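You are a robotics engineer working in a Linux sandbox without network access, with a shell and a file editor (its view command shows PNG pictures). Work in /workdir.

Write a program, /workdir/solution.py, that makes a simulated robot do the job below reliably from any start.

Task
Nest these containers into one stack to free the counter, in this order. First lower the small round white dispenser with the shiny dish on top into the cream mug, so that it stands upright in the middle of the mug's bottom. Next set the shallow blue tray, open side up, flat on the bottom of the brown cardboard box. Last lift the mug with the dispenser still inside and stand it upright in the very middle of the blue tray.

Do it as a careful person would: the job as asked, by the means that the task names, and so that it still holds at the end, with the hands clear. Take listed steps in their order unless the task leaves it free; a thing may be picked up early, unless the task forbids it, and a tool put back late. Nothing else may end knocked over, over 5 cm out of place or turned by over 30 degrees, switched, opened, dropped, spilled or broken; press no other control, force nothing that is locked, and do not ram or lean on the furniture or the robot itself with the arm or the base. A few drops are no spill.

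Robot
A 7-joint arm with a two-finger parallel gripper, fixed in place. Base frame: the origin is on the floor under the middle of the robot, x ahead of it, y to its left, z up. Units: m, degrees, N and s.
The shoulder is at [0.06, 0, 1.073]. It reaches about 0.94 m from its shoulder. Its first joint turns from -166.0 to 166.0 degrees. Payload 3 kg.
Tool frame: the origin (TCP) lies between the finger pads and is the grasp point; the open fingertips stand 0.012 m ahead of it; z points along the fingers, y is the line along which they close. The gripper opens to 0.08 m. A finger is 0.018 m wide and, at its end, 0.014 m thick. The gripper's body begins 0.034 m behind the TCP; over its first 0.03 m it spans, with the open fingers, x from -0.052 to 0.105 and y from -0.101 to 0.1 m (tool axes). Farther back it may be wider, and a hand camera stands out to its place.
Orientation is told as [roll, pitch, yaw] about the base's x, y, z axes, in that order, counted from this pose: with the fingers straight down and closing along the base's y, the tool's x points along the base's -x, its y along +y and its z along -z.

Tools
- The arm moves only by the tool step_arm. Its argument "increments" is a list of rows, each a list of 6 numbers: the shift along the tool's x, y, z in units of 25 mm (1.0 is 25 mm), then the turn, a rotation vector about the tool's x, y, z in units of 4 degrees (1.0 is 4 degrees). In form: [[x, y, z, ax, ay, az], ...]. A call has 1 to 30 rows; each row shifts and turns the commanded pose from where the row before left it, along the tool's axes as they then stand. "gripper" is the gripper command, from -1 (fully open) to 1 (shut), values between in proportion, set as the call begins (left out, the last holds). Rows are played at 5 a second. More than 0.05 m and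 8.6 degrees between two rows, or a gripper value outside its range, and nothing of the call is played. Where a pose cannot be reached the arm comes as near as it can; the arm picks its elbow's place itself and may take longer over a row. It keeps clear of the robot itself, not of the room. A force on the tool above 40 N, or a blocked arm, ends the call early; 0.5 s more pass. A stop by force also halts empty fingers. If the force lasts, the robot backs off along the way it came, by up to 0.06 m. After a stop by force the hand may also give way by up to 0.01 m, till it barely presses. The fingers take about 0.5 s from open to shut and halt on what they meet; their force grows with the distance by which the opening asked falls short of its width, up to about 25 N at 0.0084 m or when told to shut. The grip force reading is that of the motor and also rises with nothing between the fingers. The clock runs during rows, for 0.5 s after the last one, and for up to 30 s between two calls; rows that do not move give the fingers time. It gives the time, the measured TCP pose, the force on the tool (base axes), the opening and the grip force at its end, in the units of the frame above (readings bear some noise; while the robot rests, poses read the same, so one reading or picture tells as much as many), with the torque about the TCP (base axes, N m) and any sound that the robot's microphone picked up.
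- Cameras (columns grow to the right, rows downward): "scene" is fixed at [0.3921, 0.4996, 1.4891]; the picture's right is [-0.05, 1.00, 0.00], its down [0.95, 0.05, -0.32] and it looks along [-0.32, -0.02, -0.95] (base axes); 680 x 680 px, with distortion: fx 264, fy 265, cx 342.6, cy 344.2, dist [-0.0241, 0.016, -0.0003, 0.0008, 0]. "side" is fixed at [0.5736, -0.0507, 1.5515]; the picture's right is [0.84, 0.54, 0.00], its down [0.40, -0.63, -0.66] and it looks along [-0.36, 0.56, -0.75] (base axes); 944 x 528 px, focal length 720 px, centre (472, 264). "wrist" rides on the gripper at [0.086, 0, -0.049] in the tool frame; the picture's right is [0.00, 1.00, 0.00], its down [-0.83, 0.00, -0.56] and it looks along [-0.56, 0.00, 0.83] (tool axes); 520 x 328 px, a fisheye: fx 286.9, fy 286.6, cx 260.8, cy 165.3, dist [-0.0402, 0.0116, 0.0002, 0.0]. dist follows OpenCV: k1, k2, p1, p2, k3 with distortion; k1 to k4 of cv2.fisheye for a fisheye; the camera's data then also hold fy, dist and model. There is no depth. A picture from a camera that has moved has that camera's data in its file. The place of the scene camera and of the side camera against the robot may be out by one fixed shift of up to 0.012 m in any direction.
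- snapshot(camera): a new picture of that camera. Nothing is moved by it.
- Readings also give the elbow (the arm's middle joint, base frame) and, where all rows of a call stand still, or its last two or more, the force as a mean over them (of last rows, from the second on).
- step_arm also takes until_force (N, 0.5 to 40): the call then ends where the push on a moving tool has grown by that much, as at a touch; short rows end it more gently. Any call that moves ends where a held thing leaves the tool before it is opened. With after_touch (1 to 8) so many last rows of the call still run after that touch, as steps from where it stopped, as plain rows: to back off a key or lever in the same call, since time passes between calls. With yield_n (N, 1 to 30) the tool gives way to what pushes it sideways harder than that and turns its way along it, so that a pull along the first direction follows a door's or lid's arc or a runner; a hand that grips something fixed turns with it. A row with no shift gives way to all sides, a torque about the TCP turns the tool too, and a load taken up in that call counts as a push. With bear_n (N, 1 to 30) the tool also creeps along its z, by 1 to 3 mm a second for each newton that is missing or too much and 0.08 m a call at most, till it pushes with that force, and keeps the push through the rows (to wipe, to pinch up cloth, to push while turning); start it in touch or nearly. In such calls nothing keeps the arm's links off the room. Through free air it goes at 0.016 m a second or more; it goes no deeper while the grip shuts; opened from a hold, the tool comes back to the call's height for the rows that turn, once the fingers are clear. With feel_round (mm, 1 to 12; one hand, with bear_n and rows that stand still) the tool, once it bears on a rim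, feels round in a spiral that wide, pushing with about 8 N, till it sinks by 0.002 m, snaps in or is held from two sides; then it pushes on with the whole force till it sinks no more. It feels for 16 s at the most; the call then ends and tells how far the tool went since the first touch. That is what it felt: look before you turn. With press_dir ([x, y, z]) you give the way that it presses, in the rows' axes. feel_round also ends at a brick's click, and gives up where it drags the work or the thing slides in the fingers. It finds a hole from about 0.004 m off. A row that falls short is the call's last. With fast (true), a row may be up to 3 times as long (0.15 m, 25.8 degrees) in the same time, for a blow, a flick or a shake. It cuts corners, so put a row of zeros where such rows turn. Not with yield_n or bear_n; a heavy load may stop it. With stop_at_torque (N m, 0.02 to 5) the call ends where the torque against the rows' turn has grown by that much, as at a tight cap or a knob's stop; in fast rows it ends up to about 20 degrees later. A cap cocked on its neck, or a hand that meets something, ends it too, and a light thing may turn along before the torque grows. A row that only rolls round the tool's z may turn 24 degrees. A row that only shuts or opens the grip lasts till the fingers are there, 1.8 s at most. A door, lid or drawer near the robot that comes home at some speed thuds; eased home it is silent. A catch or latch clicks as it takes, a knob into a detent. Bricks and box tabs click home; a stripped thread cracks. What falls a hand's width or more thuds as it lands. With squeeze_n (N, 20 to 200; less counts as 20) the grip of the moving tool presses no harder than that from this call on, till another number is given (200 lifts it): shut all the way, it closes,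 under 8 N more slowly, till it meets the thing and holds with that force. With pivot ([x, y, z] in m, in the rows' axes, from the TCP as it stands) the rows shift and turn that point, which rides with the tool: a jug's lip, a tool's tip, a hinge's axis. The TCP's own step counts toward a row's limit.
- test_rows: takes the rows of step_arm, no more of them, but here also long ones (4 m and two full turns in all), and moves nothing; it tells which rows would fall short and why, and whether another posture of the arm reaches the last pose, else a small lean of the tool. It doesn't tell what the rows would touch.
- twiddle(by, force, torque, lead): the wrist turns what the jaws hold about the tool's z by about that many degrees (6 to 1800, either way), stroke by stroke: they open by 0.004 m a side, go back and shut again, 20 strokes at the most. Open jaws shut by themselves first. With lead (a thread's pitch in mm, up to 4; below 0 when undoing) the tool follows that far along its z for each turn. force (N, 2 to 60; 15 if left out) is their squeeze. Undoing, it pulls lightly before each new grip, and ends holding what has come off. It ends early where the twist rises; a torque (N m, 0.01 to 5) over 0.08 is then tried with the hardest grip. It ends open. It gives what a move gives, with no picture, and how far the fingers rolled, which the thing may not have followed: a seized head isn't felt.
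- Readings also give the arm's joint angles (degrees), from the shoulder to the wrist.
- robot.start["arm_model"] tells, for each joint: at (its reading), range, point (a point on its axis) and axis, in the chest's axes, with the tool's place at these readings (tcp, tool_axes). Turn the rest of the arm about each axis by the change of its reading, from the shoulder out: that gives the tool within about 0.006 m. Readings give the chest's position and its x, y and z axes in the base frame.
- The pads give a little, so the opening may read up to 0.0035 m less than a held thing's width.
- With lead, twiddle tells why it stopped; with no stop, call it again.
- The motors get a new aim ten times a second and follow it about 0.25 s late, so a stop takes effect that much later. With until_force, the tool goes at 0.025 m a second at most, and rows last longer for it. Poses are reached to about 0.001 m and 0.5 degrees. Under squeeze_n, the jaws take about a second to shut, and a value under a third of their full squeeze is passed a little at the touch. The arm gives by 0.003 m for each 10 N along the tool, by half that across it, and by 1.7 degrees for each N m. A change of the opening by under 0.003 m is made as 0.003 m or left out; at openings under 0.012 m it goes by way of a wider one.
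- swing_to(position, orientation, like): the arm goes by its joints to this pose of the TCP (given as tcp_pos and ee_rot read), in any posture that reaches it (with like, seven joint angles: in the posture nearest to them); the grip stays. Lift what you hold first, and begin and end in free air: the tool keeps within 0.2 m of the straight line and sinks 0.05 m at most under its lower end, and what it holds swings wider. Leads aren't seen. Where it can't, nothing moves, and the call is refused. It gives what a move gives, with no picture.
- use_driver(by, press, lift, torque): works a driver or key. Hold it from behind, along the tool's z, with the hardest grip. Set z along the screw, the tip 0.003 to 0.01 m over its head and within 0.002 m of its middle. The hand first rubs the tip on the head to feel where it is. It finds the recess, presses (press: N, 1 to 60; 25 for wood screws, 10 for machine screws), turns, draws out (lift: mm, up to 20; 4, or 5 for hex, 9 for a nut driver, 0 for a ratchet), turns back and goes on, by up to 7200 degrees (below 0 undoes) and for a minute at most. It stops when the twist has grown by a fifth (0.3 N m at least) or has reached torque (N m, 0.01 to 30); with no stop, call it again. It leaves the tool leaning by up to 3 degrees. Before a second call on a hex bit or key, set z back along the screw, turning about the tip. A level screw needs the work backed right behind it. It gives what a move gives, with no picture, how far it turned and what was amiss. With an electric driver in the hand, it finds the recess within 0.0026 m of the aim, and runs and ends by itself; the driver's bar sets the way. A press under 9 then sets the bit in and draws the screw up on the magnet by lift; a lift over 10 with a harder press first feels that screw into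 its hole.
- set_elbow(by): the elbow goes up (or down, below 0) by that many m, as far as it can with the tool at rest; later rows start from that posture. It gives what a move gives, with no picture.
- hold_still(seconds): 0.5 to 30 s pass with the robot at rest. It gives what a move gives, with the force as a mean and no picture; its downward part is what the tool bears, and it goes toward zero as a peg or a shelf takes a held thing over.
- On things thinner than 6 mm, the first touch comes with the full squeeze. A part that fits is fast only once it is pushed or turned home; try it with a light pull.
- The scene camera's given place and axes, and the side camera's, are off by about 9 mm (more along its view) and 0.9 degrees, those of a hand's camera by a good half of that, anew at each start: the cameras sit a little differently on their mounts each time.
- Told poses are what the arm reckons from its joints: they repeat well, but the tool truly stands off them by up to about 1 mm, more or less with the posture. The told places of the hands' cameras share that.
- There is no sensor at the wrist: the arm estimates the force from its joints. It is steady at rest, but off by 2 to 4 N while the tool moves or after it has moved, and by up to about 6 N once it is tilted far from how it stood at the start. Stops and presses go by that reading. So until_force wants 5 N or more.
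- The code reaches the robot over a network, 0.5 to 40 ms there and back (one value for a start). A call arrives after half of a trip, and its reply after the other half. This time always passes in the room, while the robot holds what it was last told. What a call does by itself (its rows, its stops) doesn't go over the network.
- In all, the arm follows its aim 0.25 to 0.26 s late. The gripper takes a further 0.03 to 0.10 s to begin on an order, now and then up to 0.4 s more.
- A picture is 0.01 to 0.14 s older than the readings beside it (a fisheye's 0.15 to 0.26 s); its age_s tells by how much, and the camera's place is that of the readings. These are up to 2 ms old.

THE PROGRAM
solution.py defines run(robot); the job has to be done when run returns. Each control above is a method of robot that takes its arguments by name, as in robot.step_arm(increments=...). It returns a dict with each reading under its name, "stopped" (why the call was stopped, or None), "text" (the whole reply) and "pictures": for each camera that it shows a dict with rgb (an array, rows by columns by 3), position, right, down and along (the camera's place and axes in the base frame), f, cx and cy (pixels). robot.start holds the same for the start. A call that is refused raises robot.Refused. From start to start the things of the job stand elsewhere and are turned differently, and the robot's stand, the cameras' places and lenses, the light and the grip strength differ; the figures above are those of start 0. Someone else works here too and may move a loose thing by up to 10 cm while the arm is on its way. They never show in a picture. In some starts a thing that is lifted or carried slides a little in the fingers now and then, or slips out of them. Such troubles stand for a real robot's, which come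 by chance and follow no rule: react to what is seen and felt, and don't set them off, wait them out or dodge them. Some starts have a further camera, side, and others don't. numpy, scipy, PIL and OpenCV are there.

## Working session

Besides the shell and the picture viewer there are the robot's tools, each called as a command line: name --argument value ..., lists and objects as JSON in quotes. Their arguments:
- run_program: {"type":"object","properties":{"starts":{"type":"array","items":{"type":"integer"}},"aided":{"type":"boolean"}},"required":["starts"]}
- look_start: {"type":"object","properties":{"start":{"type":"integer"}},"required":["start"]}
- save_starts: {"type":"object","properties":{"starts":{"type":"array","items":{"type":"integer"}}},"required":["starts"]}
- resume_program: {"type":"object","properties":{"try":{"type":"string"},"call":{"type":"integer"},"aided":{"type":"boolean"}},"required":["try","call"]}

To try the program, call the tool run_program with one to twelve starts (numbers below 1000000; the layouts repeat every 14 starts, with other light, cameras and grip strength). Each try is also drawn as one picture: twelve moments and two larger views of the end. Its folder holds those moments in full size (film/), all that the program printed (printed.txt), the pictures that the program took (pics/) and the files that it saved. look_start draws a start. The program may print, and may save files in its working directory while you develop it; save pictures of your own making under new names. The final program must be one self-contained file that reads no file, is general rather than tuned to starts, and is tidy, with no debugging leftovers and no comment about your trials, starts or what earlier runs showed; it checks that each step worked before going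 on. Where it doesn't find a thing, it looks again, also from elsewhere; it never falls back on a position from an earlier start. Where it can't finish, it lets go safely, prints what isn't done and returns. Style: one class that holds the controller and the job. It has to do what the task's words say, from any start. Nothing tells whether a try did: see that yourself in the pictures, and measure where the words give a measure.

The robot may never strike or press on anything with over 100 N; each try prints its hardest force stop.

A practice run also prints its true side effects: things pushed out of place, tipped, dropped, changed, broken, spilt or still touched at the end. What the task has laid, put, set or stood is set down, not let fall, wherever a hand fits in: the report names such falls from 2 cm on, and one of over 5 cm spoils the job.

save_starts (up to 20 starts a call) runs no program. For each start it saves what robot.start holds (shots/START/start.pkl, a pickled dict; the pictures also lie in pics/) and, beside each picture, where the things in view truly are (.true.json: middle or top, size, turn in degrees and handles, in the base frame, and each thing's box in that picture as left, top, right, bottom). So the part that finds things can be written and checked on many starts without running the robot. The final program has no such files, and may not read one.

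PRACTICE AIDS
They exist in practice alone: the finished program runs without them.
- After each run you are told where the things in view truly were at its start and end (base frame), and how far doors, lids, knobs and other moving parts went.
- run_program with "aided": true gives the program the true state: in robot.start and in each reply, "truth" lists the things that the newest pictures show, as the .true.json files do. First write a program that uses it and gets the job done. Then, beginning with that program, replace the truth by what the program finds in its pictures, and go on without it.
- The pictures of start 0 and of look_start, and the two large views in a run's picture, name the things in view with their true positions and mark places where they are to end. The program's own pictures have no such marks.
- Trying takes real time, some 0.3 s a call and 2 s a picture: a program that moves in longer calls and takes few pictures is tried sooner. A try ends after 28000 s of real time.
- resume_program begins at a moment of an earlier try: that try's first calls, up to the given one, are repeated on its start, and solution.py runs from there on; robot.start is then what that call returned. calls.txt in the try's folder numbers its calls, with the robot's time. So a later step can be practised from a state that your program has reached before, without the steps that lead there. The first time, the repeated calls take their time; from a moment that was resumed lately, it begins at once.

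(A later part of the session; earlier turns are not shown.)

View /workdir/viz/scene0.png

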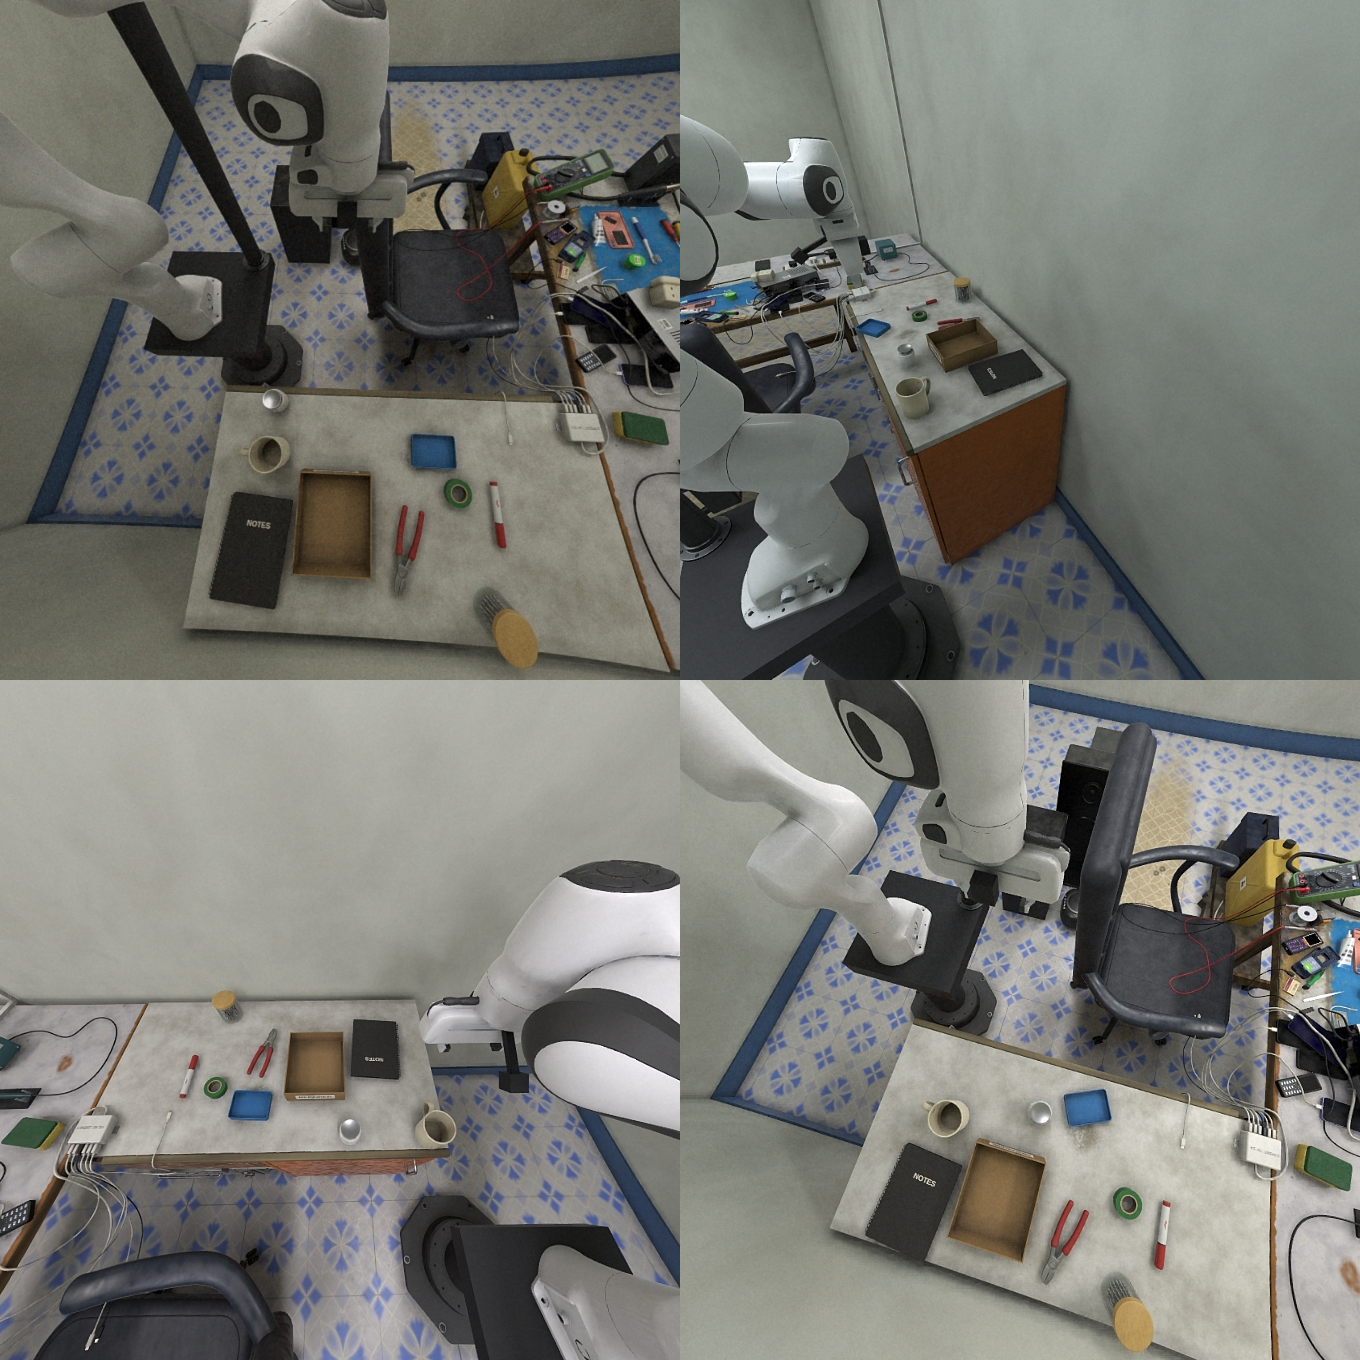

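View /workdir/viz/side0.png

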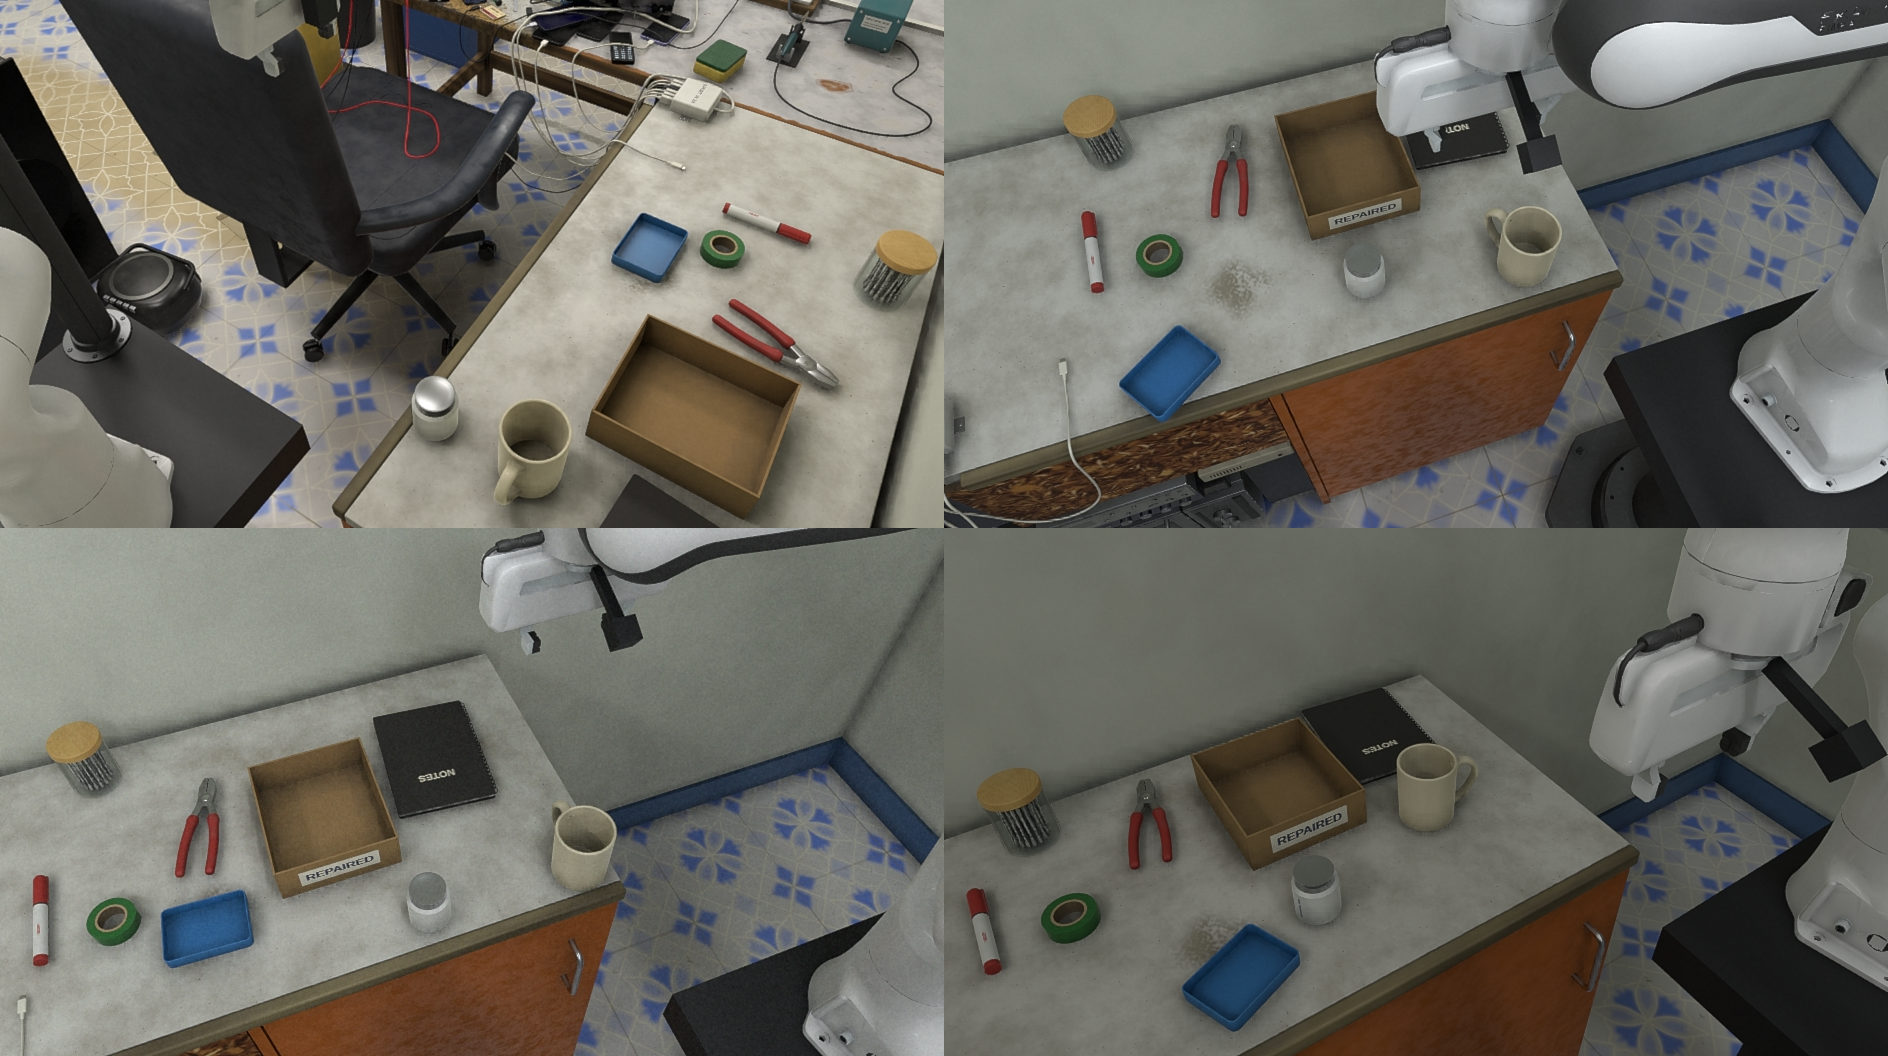

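View /workdir/viz/scene2.png

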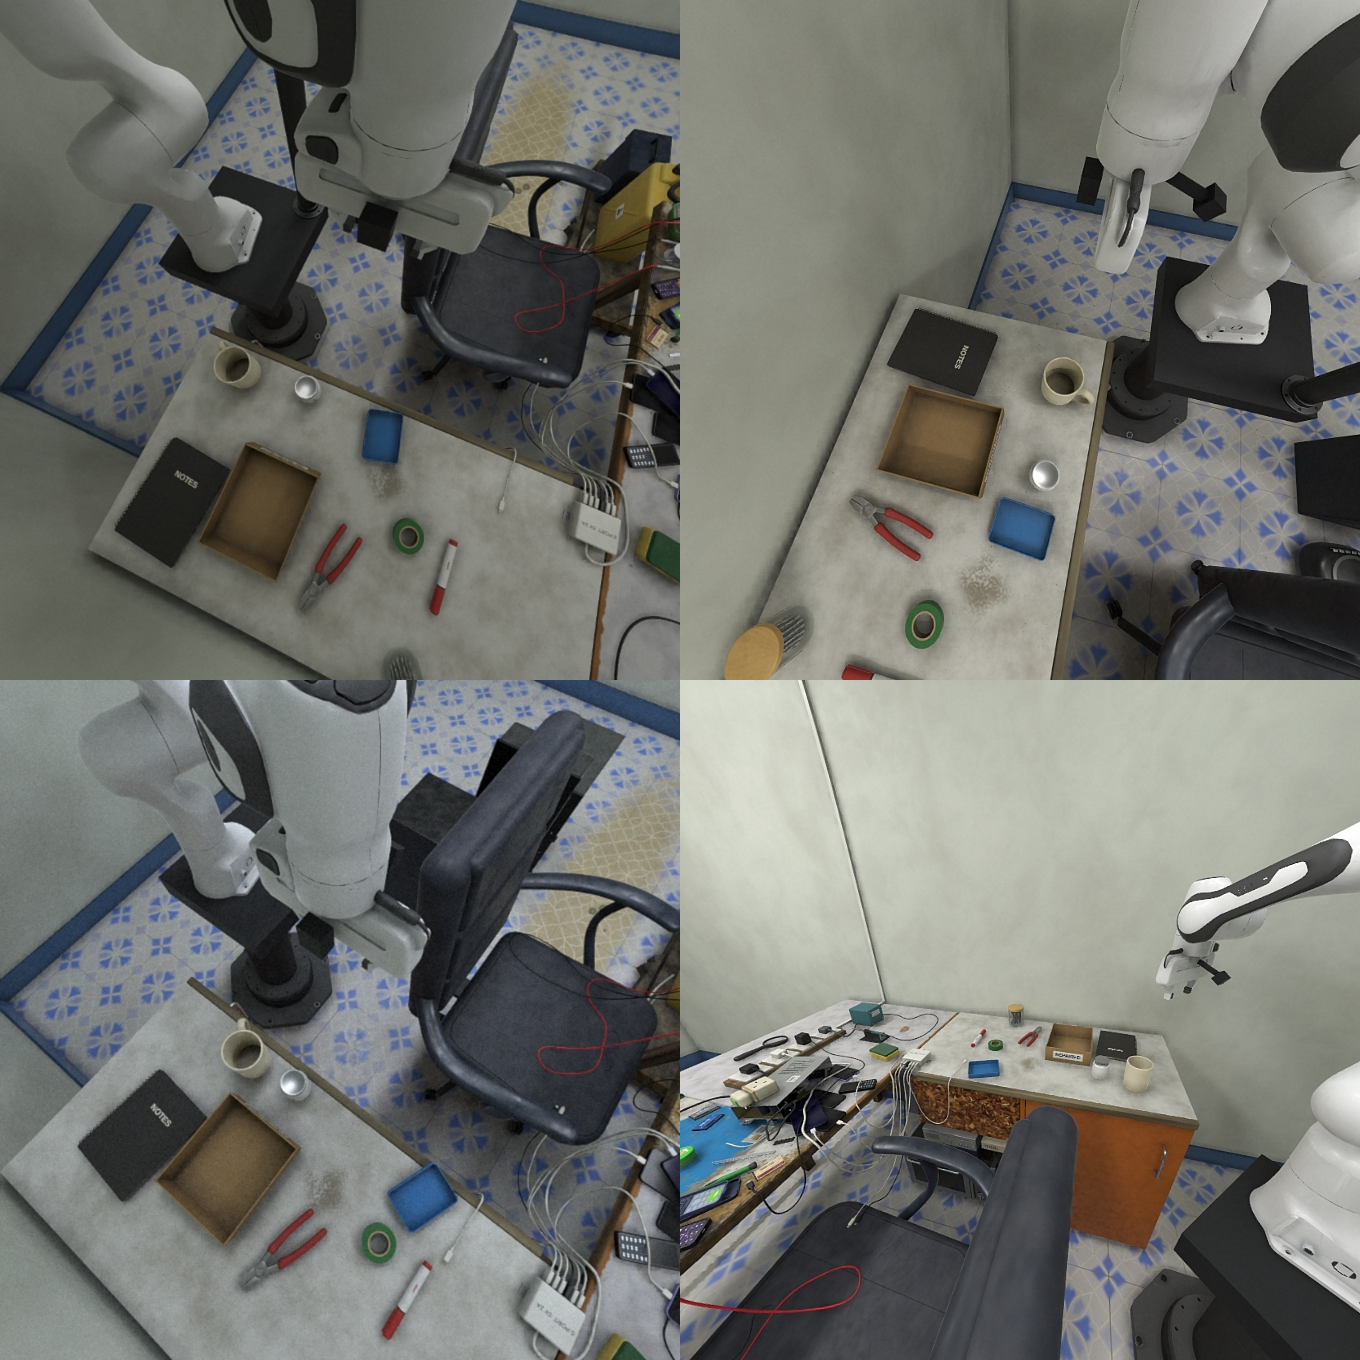

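View /workdir/viz/wr.png

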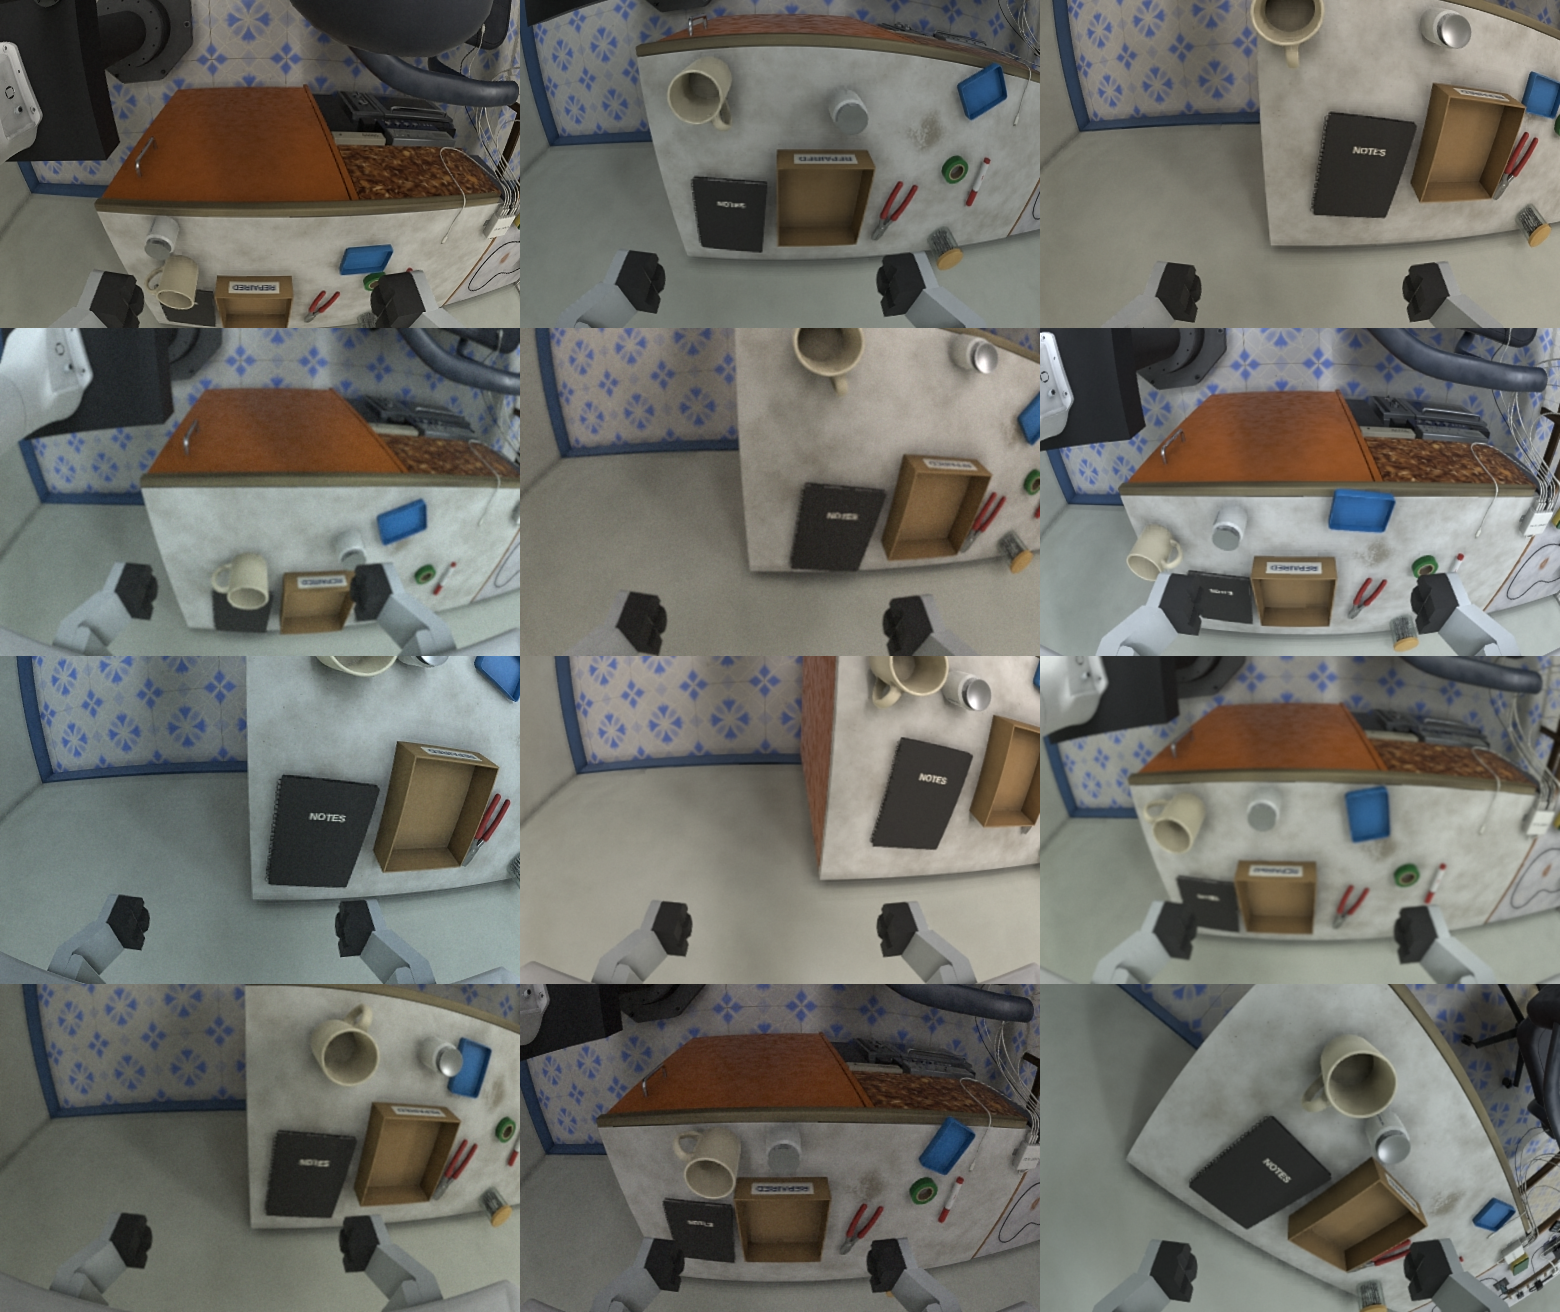

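```bash
mkdir -p /workdir/dev; cd /workdir; cat > dev/base.py <<'EOF'
import numpy as np, cv2, pickle, time
from scipy.spatial.transform import Rotation as Rot
R0=np.diag([-1.,1.,-1.])
def rot(yaw,pitch=0,roll=0):
    return Rot.from_euler('xyz',[roll,pitch,yaw],degrees=True).as_matrix()@R0
class B:
    def __init__(s,robot):
        s.r=robot; s.last=robot.start; s.n=0; s.log=[]
        s.truth={}
        s.upd(robot.start)
    def upd(s,r):
        s.last=r
        for t in r.get('truth',[]) or []: s.truth[t['name']]=t
        return r
    def pose(s):
        e=s.last['ee_rot']; return np.array(s.last['tcp_pos']),rot(e[2],e[1],e[0])
    def rows(s,p,R,step=0.04,ang=8):
        p0,Ra=s.pose(); p=np.array(p,float)
        rv=Rot.from_matrix(Ra.T@R).as_rotvec()
        n=int(max(1,np.ceil(np.linalg.norm(p-p0)/step),np.ceil(np.degrees(np.linalg.norm(rv))/ang)))
        out=[]
        for i in range(n):
            Ri=Ra@Rot.from_rotvec(rv*i/n).as_matrix()
            out.append(list(Ri.T@(p-p0)/n/0.025)+list(np.degrees(rv)/n/4))
        return [[float(x) for x in r] for r in out]
    def go(s,p,R,step=0.04,ang=8,**k):
        rows=s.rows(p,R,step,ang)
        t=time.time()
        for i in range(0,len(rows),30):
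            r=s.upd(s.r.step_arm(increments=rows[i:i+30],**k))
            if r['stopped']: break
        p1,R1=s.pose()
        print('go',np.round(p,4),'err mm',np.round((p1-p)*1000,1),'deg',round(np.degrees(Rot.from_matrix(R1.T@R).magnitude()),2),'F',r['contact_force'],'T',r['torque'],'w',r['width'],r['grip_force'],r['stopped'],list(r.get('pictures',{})),r['joint angles'],'t',r['time'],round(time.time()-t,2))
        return r
    def grip(s,w,**k):
        r=s.upd(s.r.step_arm(increments=[[0]*6],gripper=float(np.clip(1-2*w/0.08,-1,1)),**k))
        print('grip',w,r['width'],r['grip_force'],r['contact_force'],r['tcp_pos'],r['time'])
        return r
    def snap(s,name,cam='wrist'):
        r=s.r.snapshot(camera=cam)
        for t in r.get('truth',[]) or []: s.truth[t['name']]=t
        d=dict(r['pictures'][cam]); d['tcp']=s.last['tcp_pos']; d['rot']=s.last['ee_rot']; d['truth']=dict(s.truth); d['width']=s.last['width']
        pickle.dump(d,open(f'{name}.pkl','wb'))
        return r
    def look(s,target,yaw,dist,elev,name):
        # elev: angle of the view below the horizontal
        R=Rot.from_euler('z',yaw,degrees=True).as_matrix()@rot(0,elev-55.8)
        c=np.array([0.086,0,-0.049]); a=np.array([-0.5625,0,0.8268])
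        p=np.array(target)-dist*(R@a)-R@c
        s.go(p,R); return s.snap(name)
EOF
cat dev/base.py > solution.py; cat >> solution.py <<'EOF'
def run(robot):
    b=B(robot)
    T=b.truth
    d=np.array(T['alcohol dispenser']['centre']); m=np.array(T['mug']['centre']); tr=np.array(T['parts tray']['centre']); bx=np.array(T['box for repaired phones']['top'])
    y=np.radians(T['mug']['yaw']); m=m-0.019*np.array([np.cos(y),np.sin(y),0])
    r=b.go([0.35,0.45,1.05],rot(0)); print(r['text']); r=b.snap('a'); print(r['text'], r.keys())
    b.look(d,0,0.2,90,'d0')
    b.look(d,0,0.2,56,'d1')
    b.look(d,0,0.16,35,'d2')
    b.go([d[0],d[1],0.95],rot(0))
    b.look(m,0,0.22,90,'m0')
    b.look(m,0,0.22,56,'m1')
    b.go([m[0],m[1],0.95],rot(0))
    b.look(m,-50,0.22,35,'m2')
    b.go([m[0],m[1],0.98],rot(0))
    b.look(bx,0,0.3,90,'b0')
    b.look(bx,0,0.3,45,'b1')
    b.look(tr,0,0.2,56,'t1')
    b.look(tr,0,0.2,90,'t0')
EOF
```

```text
(no output)
```

run_program --starts '[2]' --aided true

```text
start 2: the program ran to its end; ended at 25 s after 25 calls; force stops 0; side effects: none; picture: runs/002_start2/film.png
truly, at the start (base frame, m): alcohol dispenser middle [0.373, 0.465, 0.784], turned -70.0 degrees; mug middle [0.386, 0.25, 0.797], turned 5.0 degrees; parts tray middle [0.455, 0.746, 0.759], turned -93.0 degrees; box for repaired phones top [0.568, 0.56, 0.752], turned 0.0 degrees; notebook middle [0.638, 0.37, 0.756], turned 85.0 degrees
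truly, at the end (base frame, m): alcohol dispenser middle [0.373, 0.465, 0.784], turned -70.0 degrees; mug middle [0.386, 0.25, 0.797], turned 5.0 degrees; parts tray middle [0.455, 0.746, 0.759], turned -93.0 degrees; box for repaired phones top [0.568, 0.56, 0.752], turned 0.0 degrees; insulating tape middle [0.508, 0.86, 0.759], turned 0.0 degrees; pliers middle [0.627, 0.722, 0.758], turned -15.0 degrees; box for repaired phones middle [0.568, 0.56, 0.78], turned 0.0 degrees; counter charging plug middle [0.429, 0.975, 0.753], turned -90.0 degrees; marker pen middle [0.548, 0.95, 0.759], turned 0.0 degrees; cotton bud pot middle [0.78, 0.87, 0.797], turned 0.0 degrees; white counter charging cable middle [0.314, 1.049, 0.66]; notebook middle [0.638, 0.37, 0.756], turned 85.0 degrees; hub cable plug middle [0.353, 1.129, 0.762], turned -179.0 degrees; hub cable plug middle [0.353, 1.14, 0.762], turned 179.0 degrees
.39]
joints allow a turn about the tool's z of: [60.0, -260.0]
chest position: [0.0001, -0.0, 1.0729]
chest axes: [[1.0, 0.0, 0.0], [0.0, 1.0, 0.0], [0.0, 0.0, 1.0]]
taken dict_keys(['stopped', 'text', 'taken', 'truth', 'pictures'])
go [0.4165 0.465  0.8951] err mm [0.  0.7 1.9] deg 0.32 F [0.0, -1.0, -0.5] T [0.29, -0.04, -0.09] w 0.08 0.0 None [] [33.2, 33.5, 14.2, 97.8, 16.9, 74.7, 38.3] t 4.0 1.19
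go [0.3469 0.465  0.9005] err mm [-0.4 -0.5 -0.9] deg 0.3 F [2.0, -0.8, 1.2] T [0.19, 0.24, -0.07] w 0.08 0.0 None [] [48.0, 14.4, 10.3, 127.9, -4.3, 38.1, 61.5] t 5.7 1.54
go [0.3397 0.465  0.8604] err mm [ 0.3  0.4 -0.6] deg 0.0 F [1.6, -1.0, 1.4] T [0.03, 0.1, 0.05] w 0.08 0.0 None [] [63.4, 17.5, -3.6, 132.6, -42.7, 25.3, 98.4] t 6.9 1.03
go [0.373 0.465 0.95 ] err mm [-0.9  0.2  0.9] deg 0.37 F [1.1, -0.8, 0.3] T [0.19, 0.06, -0.18] w 0.08 0.1 None [] [47.7, 10.8, 8.6, 124.0, -2.3, 45.0, 57.6] t 8.0 0.86
go [0.4105 0.2483 0.9281] err mm [-0.  -1.  -0.3] deg 0.47 F [0.5, 0.7, -2.0] T [-0.01, 0.03, -0.07] w 0.08 0.1 None [] [28.1, 9.4, 0.4, 127.9, 16.5, 74.3, 19.7] t 9.7 1.62
go [0.3298 0.2483 0.93  ] err mm [ 0.1  0.1 -0.5] deg 0.3 F [0.7, -1.2, -0.6] T [0.17, 0.11, -0.02] w 0.08 0.1 None [] [36.2, -17.0, 7.1, 160.9, 3.3, 36.1, 40.2] t 11.2 1.21
go [0.3671 0.2483 0.95  ] err mm [-1.4  0.7  0.6] deg 0.3 F [0.5, -1.4, 0.1] T [0.1, -0.01, -0.24] w 0.08 0.1 None [] [34.1, -15.1, 5.3, 155.1, 2.1, 40.2, 37.6] t 12.9 0.99
go [0.3141 0.3115 0.9078] err mm [ 0.9  0.4 -0.1] deg 0.28 F [-0.1, -0.8, 0.5] T [0.07, 0.04, 0.08] w 0.08 0.0 None [] [-13.1, -13.4, 71.4, 151.6, -10.9, 39.4, 116.2] t 15.2 2.0
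go [0.3671 0.2483 0.98  ] err mm [-1.   0.1  0. ] deg 0.51 F [1.3, -1.2, -1.3] T [0.28, 0.13, -0.12] w 0.08 0.1 None [] [14.4, -20.9, 25.4, 153.6, 12.6, 45.9, 29.1] t 17.1 1.29
go [0.6114 0.56   0.9631] err mm [-39.4 -54.2   0.6] deg 5.72 F [1.0, -0.9, -1.7] T [0.17, 0.17, 0.14] w 0.08 0.0 None [] [31.5, 66.3, 24.4, 31.0, -2.3, 105.6, 46.2] t 19.8 2.9
go [0.4494 0.56   0.932 ] err mm [ 0.7 -0.6 -0.6] deg 0.41 F [3.0, -0.7, 0.2] T [0.12, 0.14, 0.16] w 0.08 0.1 None [] [39.9, 30.5, 19.1, 100.0, -25.4, 47.4, 73.2] t 21.6 1.17
go [0.4289 0.746  0.8755] err mm [  1.6 -27.4   7.6] deg 1.83 F [1.6, -0.2, 0.2] T [0.04, 0.2, 0.01] w 0.08 0.0 None [] [57.7, 73.8, 18.5, 28.6, -19.7, 78.6, 66.8] t 24.0 1.99
go [0.4985 0.746  0.8701] err mm [-68.  -27.4  13.1] deg 35.8 F [1.7, -0.1, 0.2] T [0.04, 0.22, 0.02] w 0.08 0.1 None [] [57.7, 73.8, 18.5, 28.6, -19.7, 78.6, 66.8] t 24.7 0.68
```

```bash
cd /workdir; ls runs/002_start2 runs/002_start2/pics; head -30 runs/002_start2/printed.txt; cat runs/002_start2/calls.txt | cut -c1-200 | head; python3 -c "
import pickle,cv2,numpy as np
L=lambda n: cv2.resize(pickle.load(open(f'runs/002_start2/{n}.pkl','rb'))['rgb'][:,:,::-1],None,fx=1.7,fy=1.7,interpolation=cv2.INTER_CUBIC)
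cv2.imwrite('viz/a.png',np.vstack([np.hstack([L('d0'),L('d1')]),np.hstack([L('d2'),L('m0')]),np.hstack([L('m1'),L('m2')])]))
cv2.imwrite('viz/b.png',np.vstack([np.hstack([L('b0'),L('b1')]),np.hstack([L('t1'),L('a')])]))
"
```

```text
runs/002_start2:
a.pkl
b0.pkl
b1.pkl
calls.txt
d0.pkl
d1.pkl
d2.pkl
film
film.png
m0.pkl
m1.pkl
m2.pkl
pics
printed.txt
solution.py
t0.pkl
t1.pkl

runs/002_start2/pics:
000_scene.json
000_scene.png
000_side.json
000_side.png
000_wrist.json
000_wrist.png
002_wrist.json
002_wrist.png
004_wrist.json
004_wrist.png
007_wrist.json
007_wrist.png
009_wrist.json
009_wrist.png
012_wrist.json
012_wrist.png
015_wrist.json
015_wrist.png
018_wrist.json
018_wrist.png
022_wrist.json
022_wrist.png
024_wrist.json
024_wrist.png
027_wrist.json
027_wrist.png
029_wrist.json
029_wrist.png
go [0.35 0.45 1.05] err mm [ 0.4 -0.7 -0.8] deg 0.0 F [0.1, -1.3, -0.7] T [0.13, -0.05, -0.15] w 0.08 0.0 None [] [41.3, -0.9, 15.8, 122.9, 0.3, 58.0, 56.9] t 2.5 1.55
time: 2.5
tcp_pos: [0.3504, 0.4493, 1.0492]
ee_rot: [0.0, 0.0, 0.0]
contact_force: [0.1, -1.3, -0.7]
torque: [0.13, -0.05, -0.15]
width: 0.08
grip_force: 0.0
joint angles: [41.3, -0.9, 15.8, 122.9, 0.3, 58.0, 56.9]
elbow: [0.1009, 0.0659, 1.39]
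joints allow a turn about the tool's z of: [60.0, -260.0]
chest position: [0.0001, -0.0, 1.0729]
chest axes: [[1.0, 0.0, 0.0], [0.0, 1.0, 0.0], [0.0, 0.0, 1.0]]
taken dict_keys(['stopped', 'text', 'taken', 'truth', 'pictures'])
go [0.4165 0.465  0.8951] err mm [0.  0.7 1.9] deg 0.32 F [0.0, -1.0, -0.5] T [0.29, -0.04, -0.09] w 0.08 0.0 None [] [33.2, 33.5, 14.2, 97.8, 16.9, 74.7, 38.3] t 4.0 1.19
go [0.3469 0.465  0.9005] err mm [-0.4 -0.5 -0.9] deg 0.3 F [2.0, -0.8, 1.2] T [0.19, 0.24, -0.07] w 0.08 0.0 None [] [48.0, 14.4, 10.3, 127.9, -4.3, 38.1, 61.5] t 5.7 1.54
go [0.3397 0.465  0.8604] err mm [ 0.3  0.4 -0.6] deg 0.0 F [1.6, -1.0, 1.4] T [0.03, 0.1, 0.05] w 0.08 0.0 None [] [63.4, 17.5, -3.6, 132.6, -42.7, 25.3, 98.4] t 6.9 1.03
go [0.373 0.465 0.95 ] err mm [-0.9  0.2  0.9] deg 0.37 F [1.1, -0.8, 0.3] T [0.19, 0.06, -0.18] w 0.08 0.1 None [] [47.7, 10.8, 8.6, 124.0, -2.3, 45.0, 57.6] t 8.0 0.86
go [0.4105 0.2483 0.9281] err mm [-0.  -1.  -0.3] deg 0.47 F [0.5, 0.7, -2.0] T [-0.01, 0.03, -0.07] w 0.08 0.1 None [] [28.1, 9.4, 0.4, 127.9, 16.5, 74.3, 19.7] t 9.7 1.62
go [0.3298 0.2483 0.93  ] err mm [ 0.1  0.1 -0.5] deg 0.3 F [0.7, -1.2, -0.6] T [0.17, 0.11, -0.02] w 0.08 0.1 None [] [36.2, -17.0, 7.1, 160.9, 3.3, 36.1, 40.2] t 11.2 1.21
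go [0.3671 0.2483 0.95  ] err mm [-1.4  0.7  0.6] deg 0.3 F [0.5, -1.4, 0.1] T [0.1, -0.01, -0.24] w 0.08 0.1 None [] [34.1, -15.1, 5.3, 155.1, 2.1, 40.2, 37.6] t 12.9 0.99
go [0.3141 0.3115 0.9078] err mm [ 0.9  0.4 -0.1] deg 0.28 F [-0.1, -0.8, 0.5] T [0.07, 0.04, 0.08] w 0.08 0.0 None [] [-13.1, -13.4, 71.4, 151.6, -10.9, 39.4, 116.2] t 15.2 2.0
go [0.3671 0.2483 0.98  ] err mm [-1.   0.1  0. ] deg 0.51 F [1.3, -1.2, -1.3] T [0.28, 0.13, -0.12] w 0.08 0.1 None [] [14.4, -20.9, 25.4, 153.6, 12.6, 45.9, 29.1] t 17.1 1.29
go [0.6114 0.56   0.9631] err mm [-39.4 -54.2   0.6] deg 5.72 F [1.0, -0.9, -1.7] T [0.17, 0.17, 0.14] w 0.08 0.0 None [] [31.5, 66.3, 24.4, 31.0, -2.3, 105.6, 46.2] t 19.8 2.9
go [0.4494 0.56   0.932 ] err mm [ 0.7 -0.6 -0.6] deg 0.41 F [3.0, -0.7, 0.2] T [0.12, 0.14, 0.16] w 0.08 0.1 None [] [39.9, 30.5, 19.1, 100.0, -25.4, 47.4, 73.2] t 21.6 1.17
go [0.4289 0.746  0.8755] err mm [  1.6 -27.4   7.6] deg 1.83 F [1.6, -0.2, 0.2] T [0.04, 0.2, 0.01] w 0.08 0.0 None [] [57.7, 73.8, 18.5, 28.6, -19.7, 78.6, 66.8] t 24.0 1.99
go [0.4985 0.746  0.8701] err mm [-68.  -27.4  13.1] deg 35.8 F [1.7, -0.1, 0.2] T [0.04, 0.22, 0.02] w 0.08 0.1 None [] [57.7, 73.8, 18.5, 28.6, -19.7, 78.6, 66.8] t 24.7 0.68
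1 2.5 s step_arm
2 2.5 s snapshot
3 4.0 s step_arm
4 4.0 s snapshot
5 5.7 s step_arm
6 5.7 s snapshot
7 6.9 s step_arm
8 6.9 s snapshot
9 8.0 s step_arm
10 9.7 s step_arm
```

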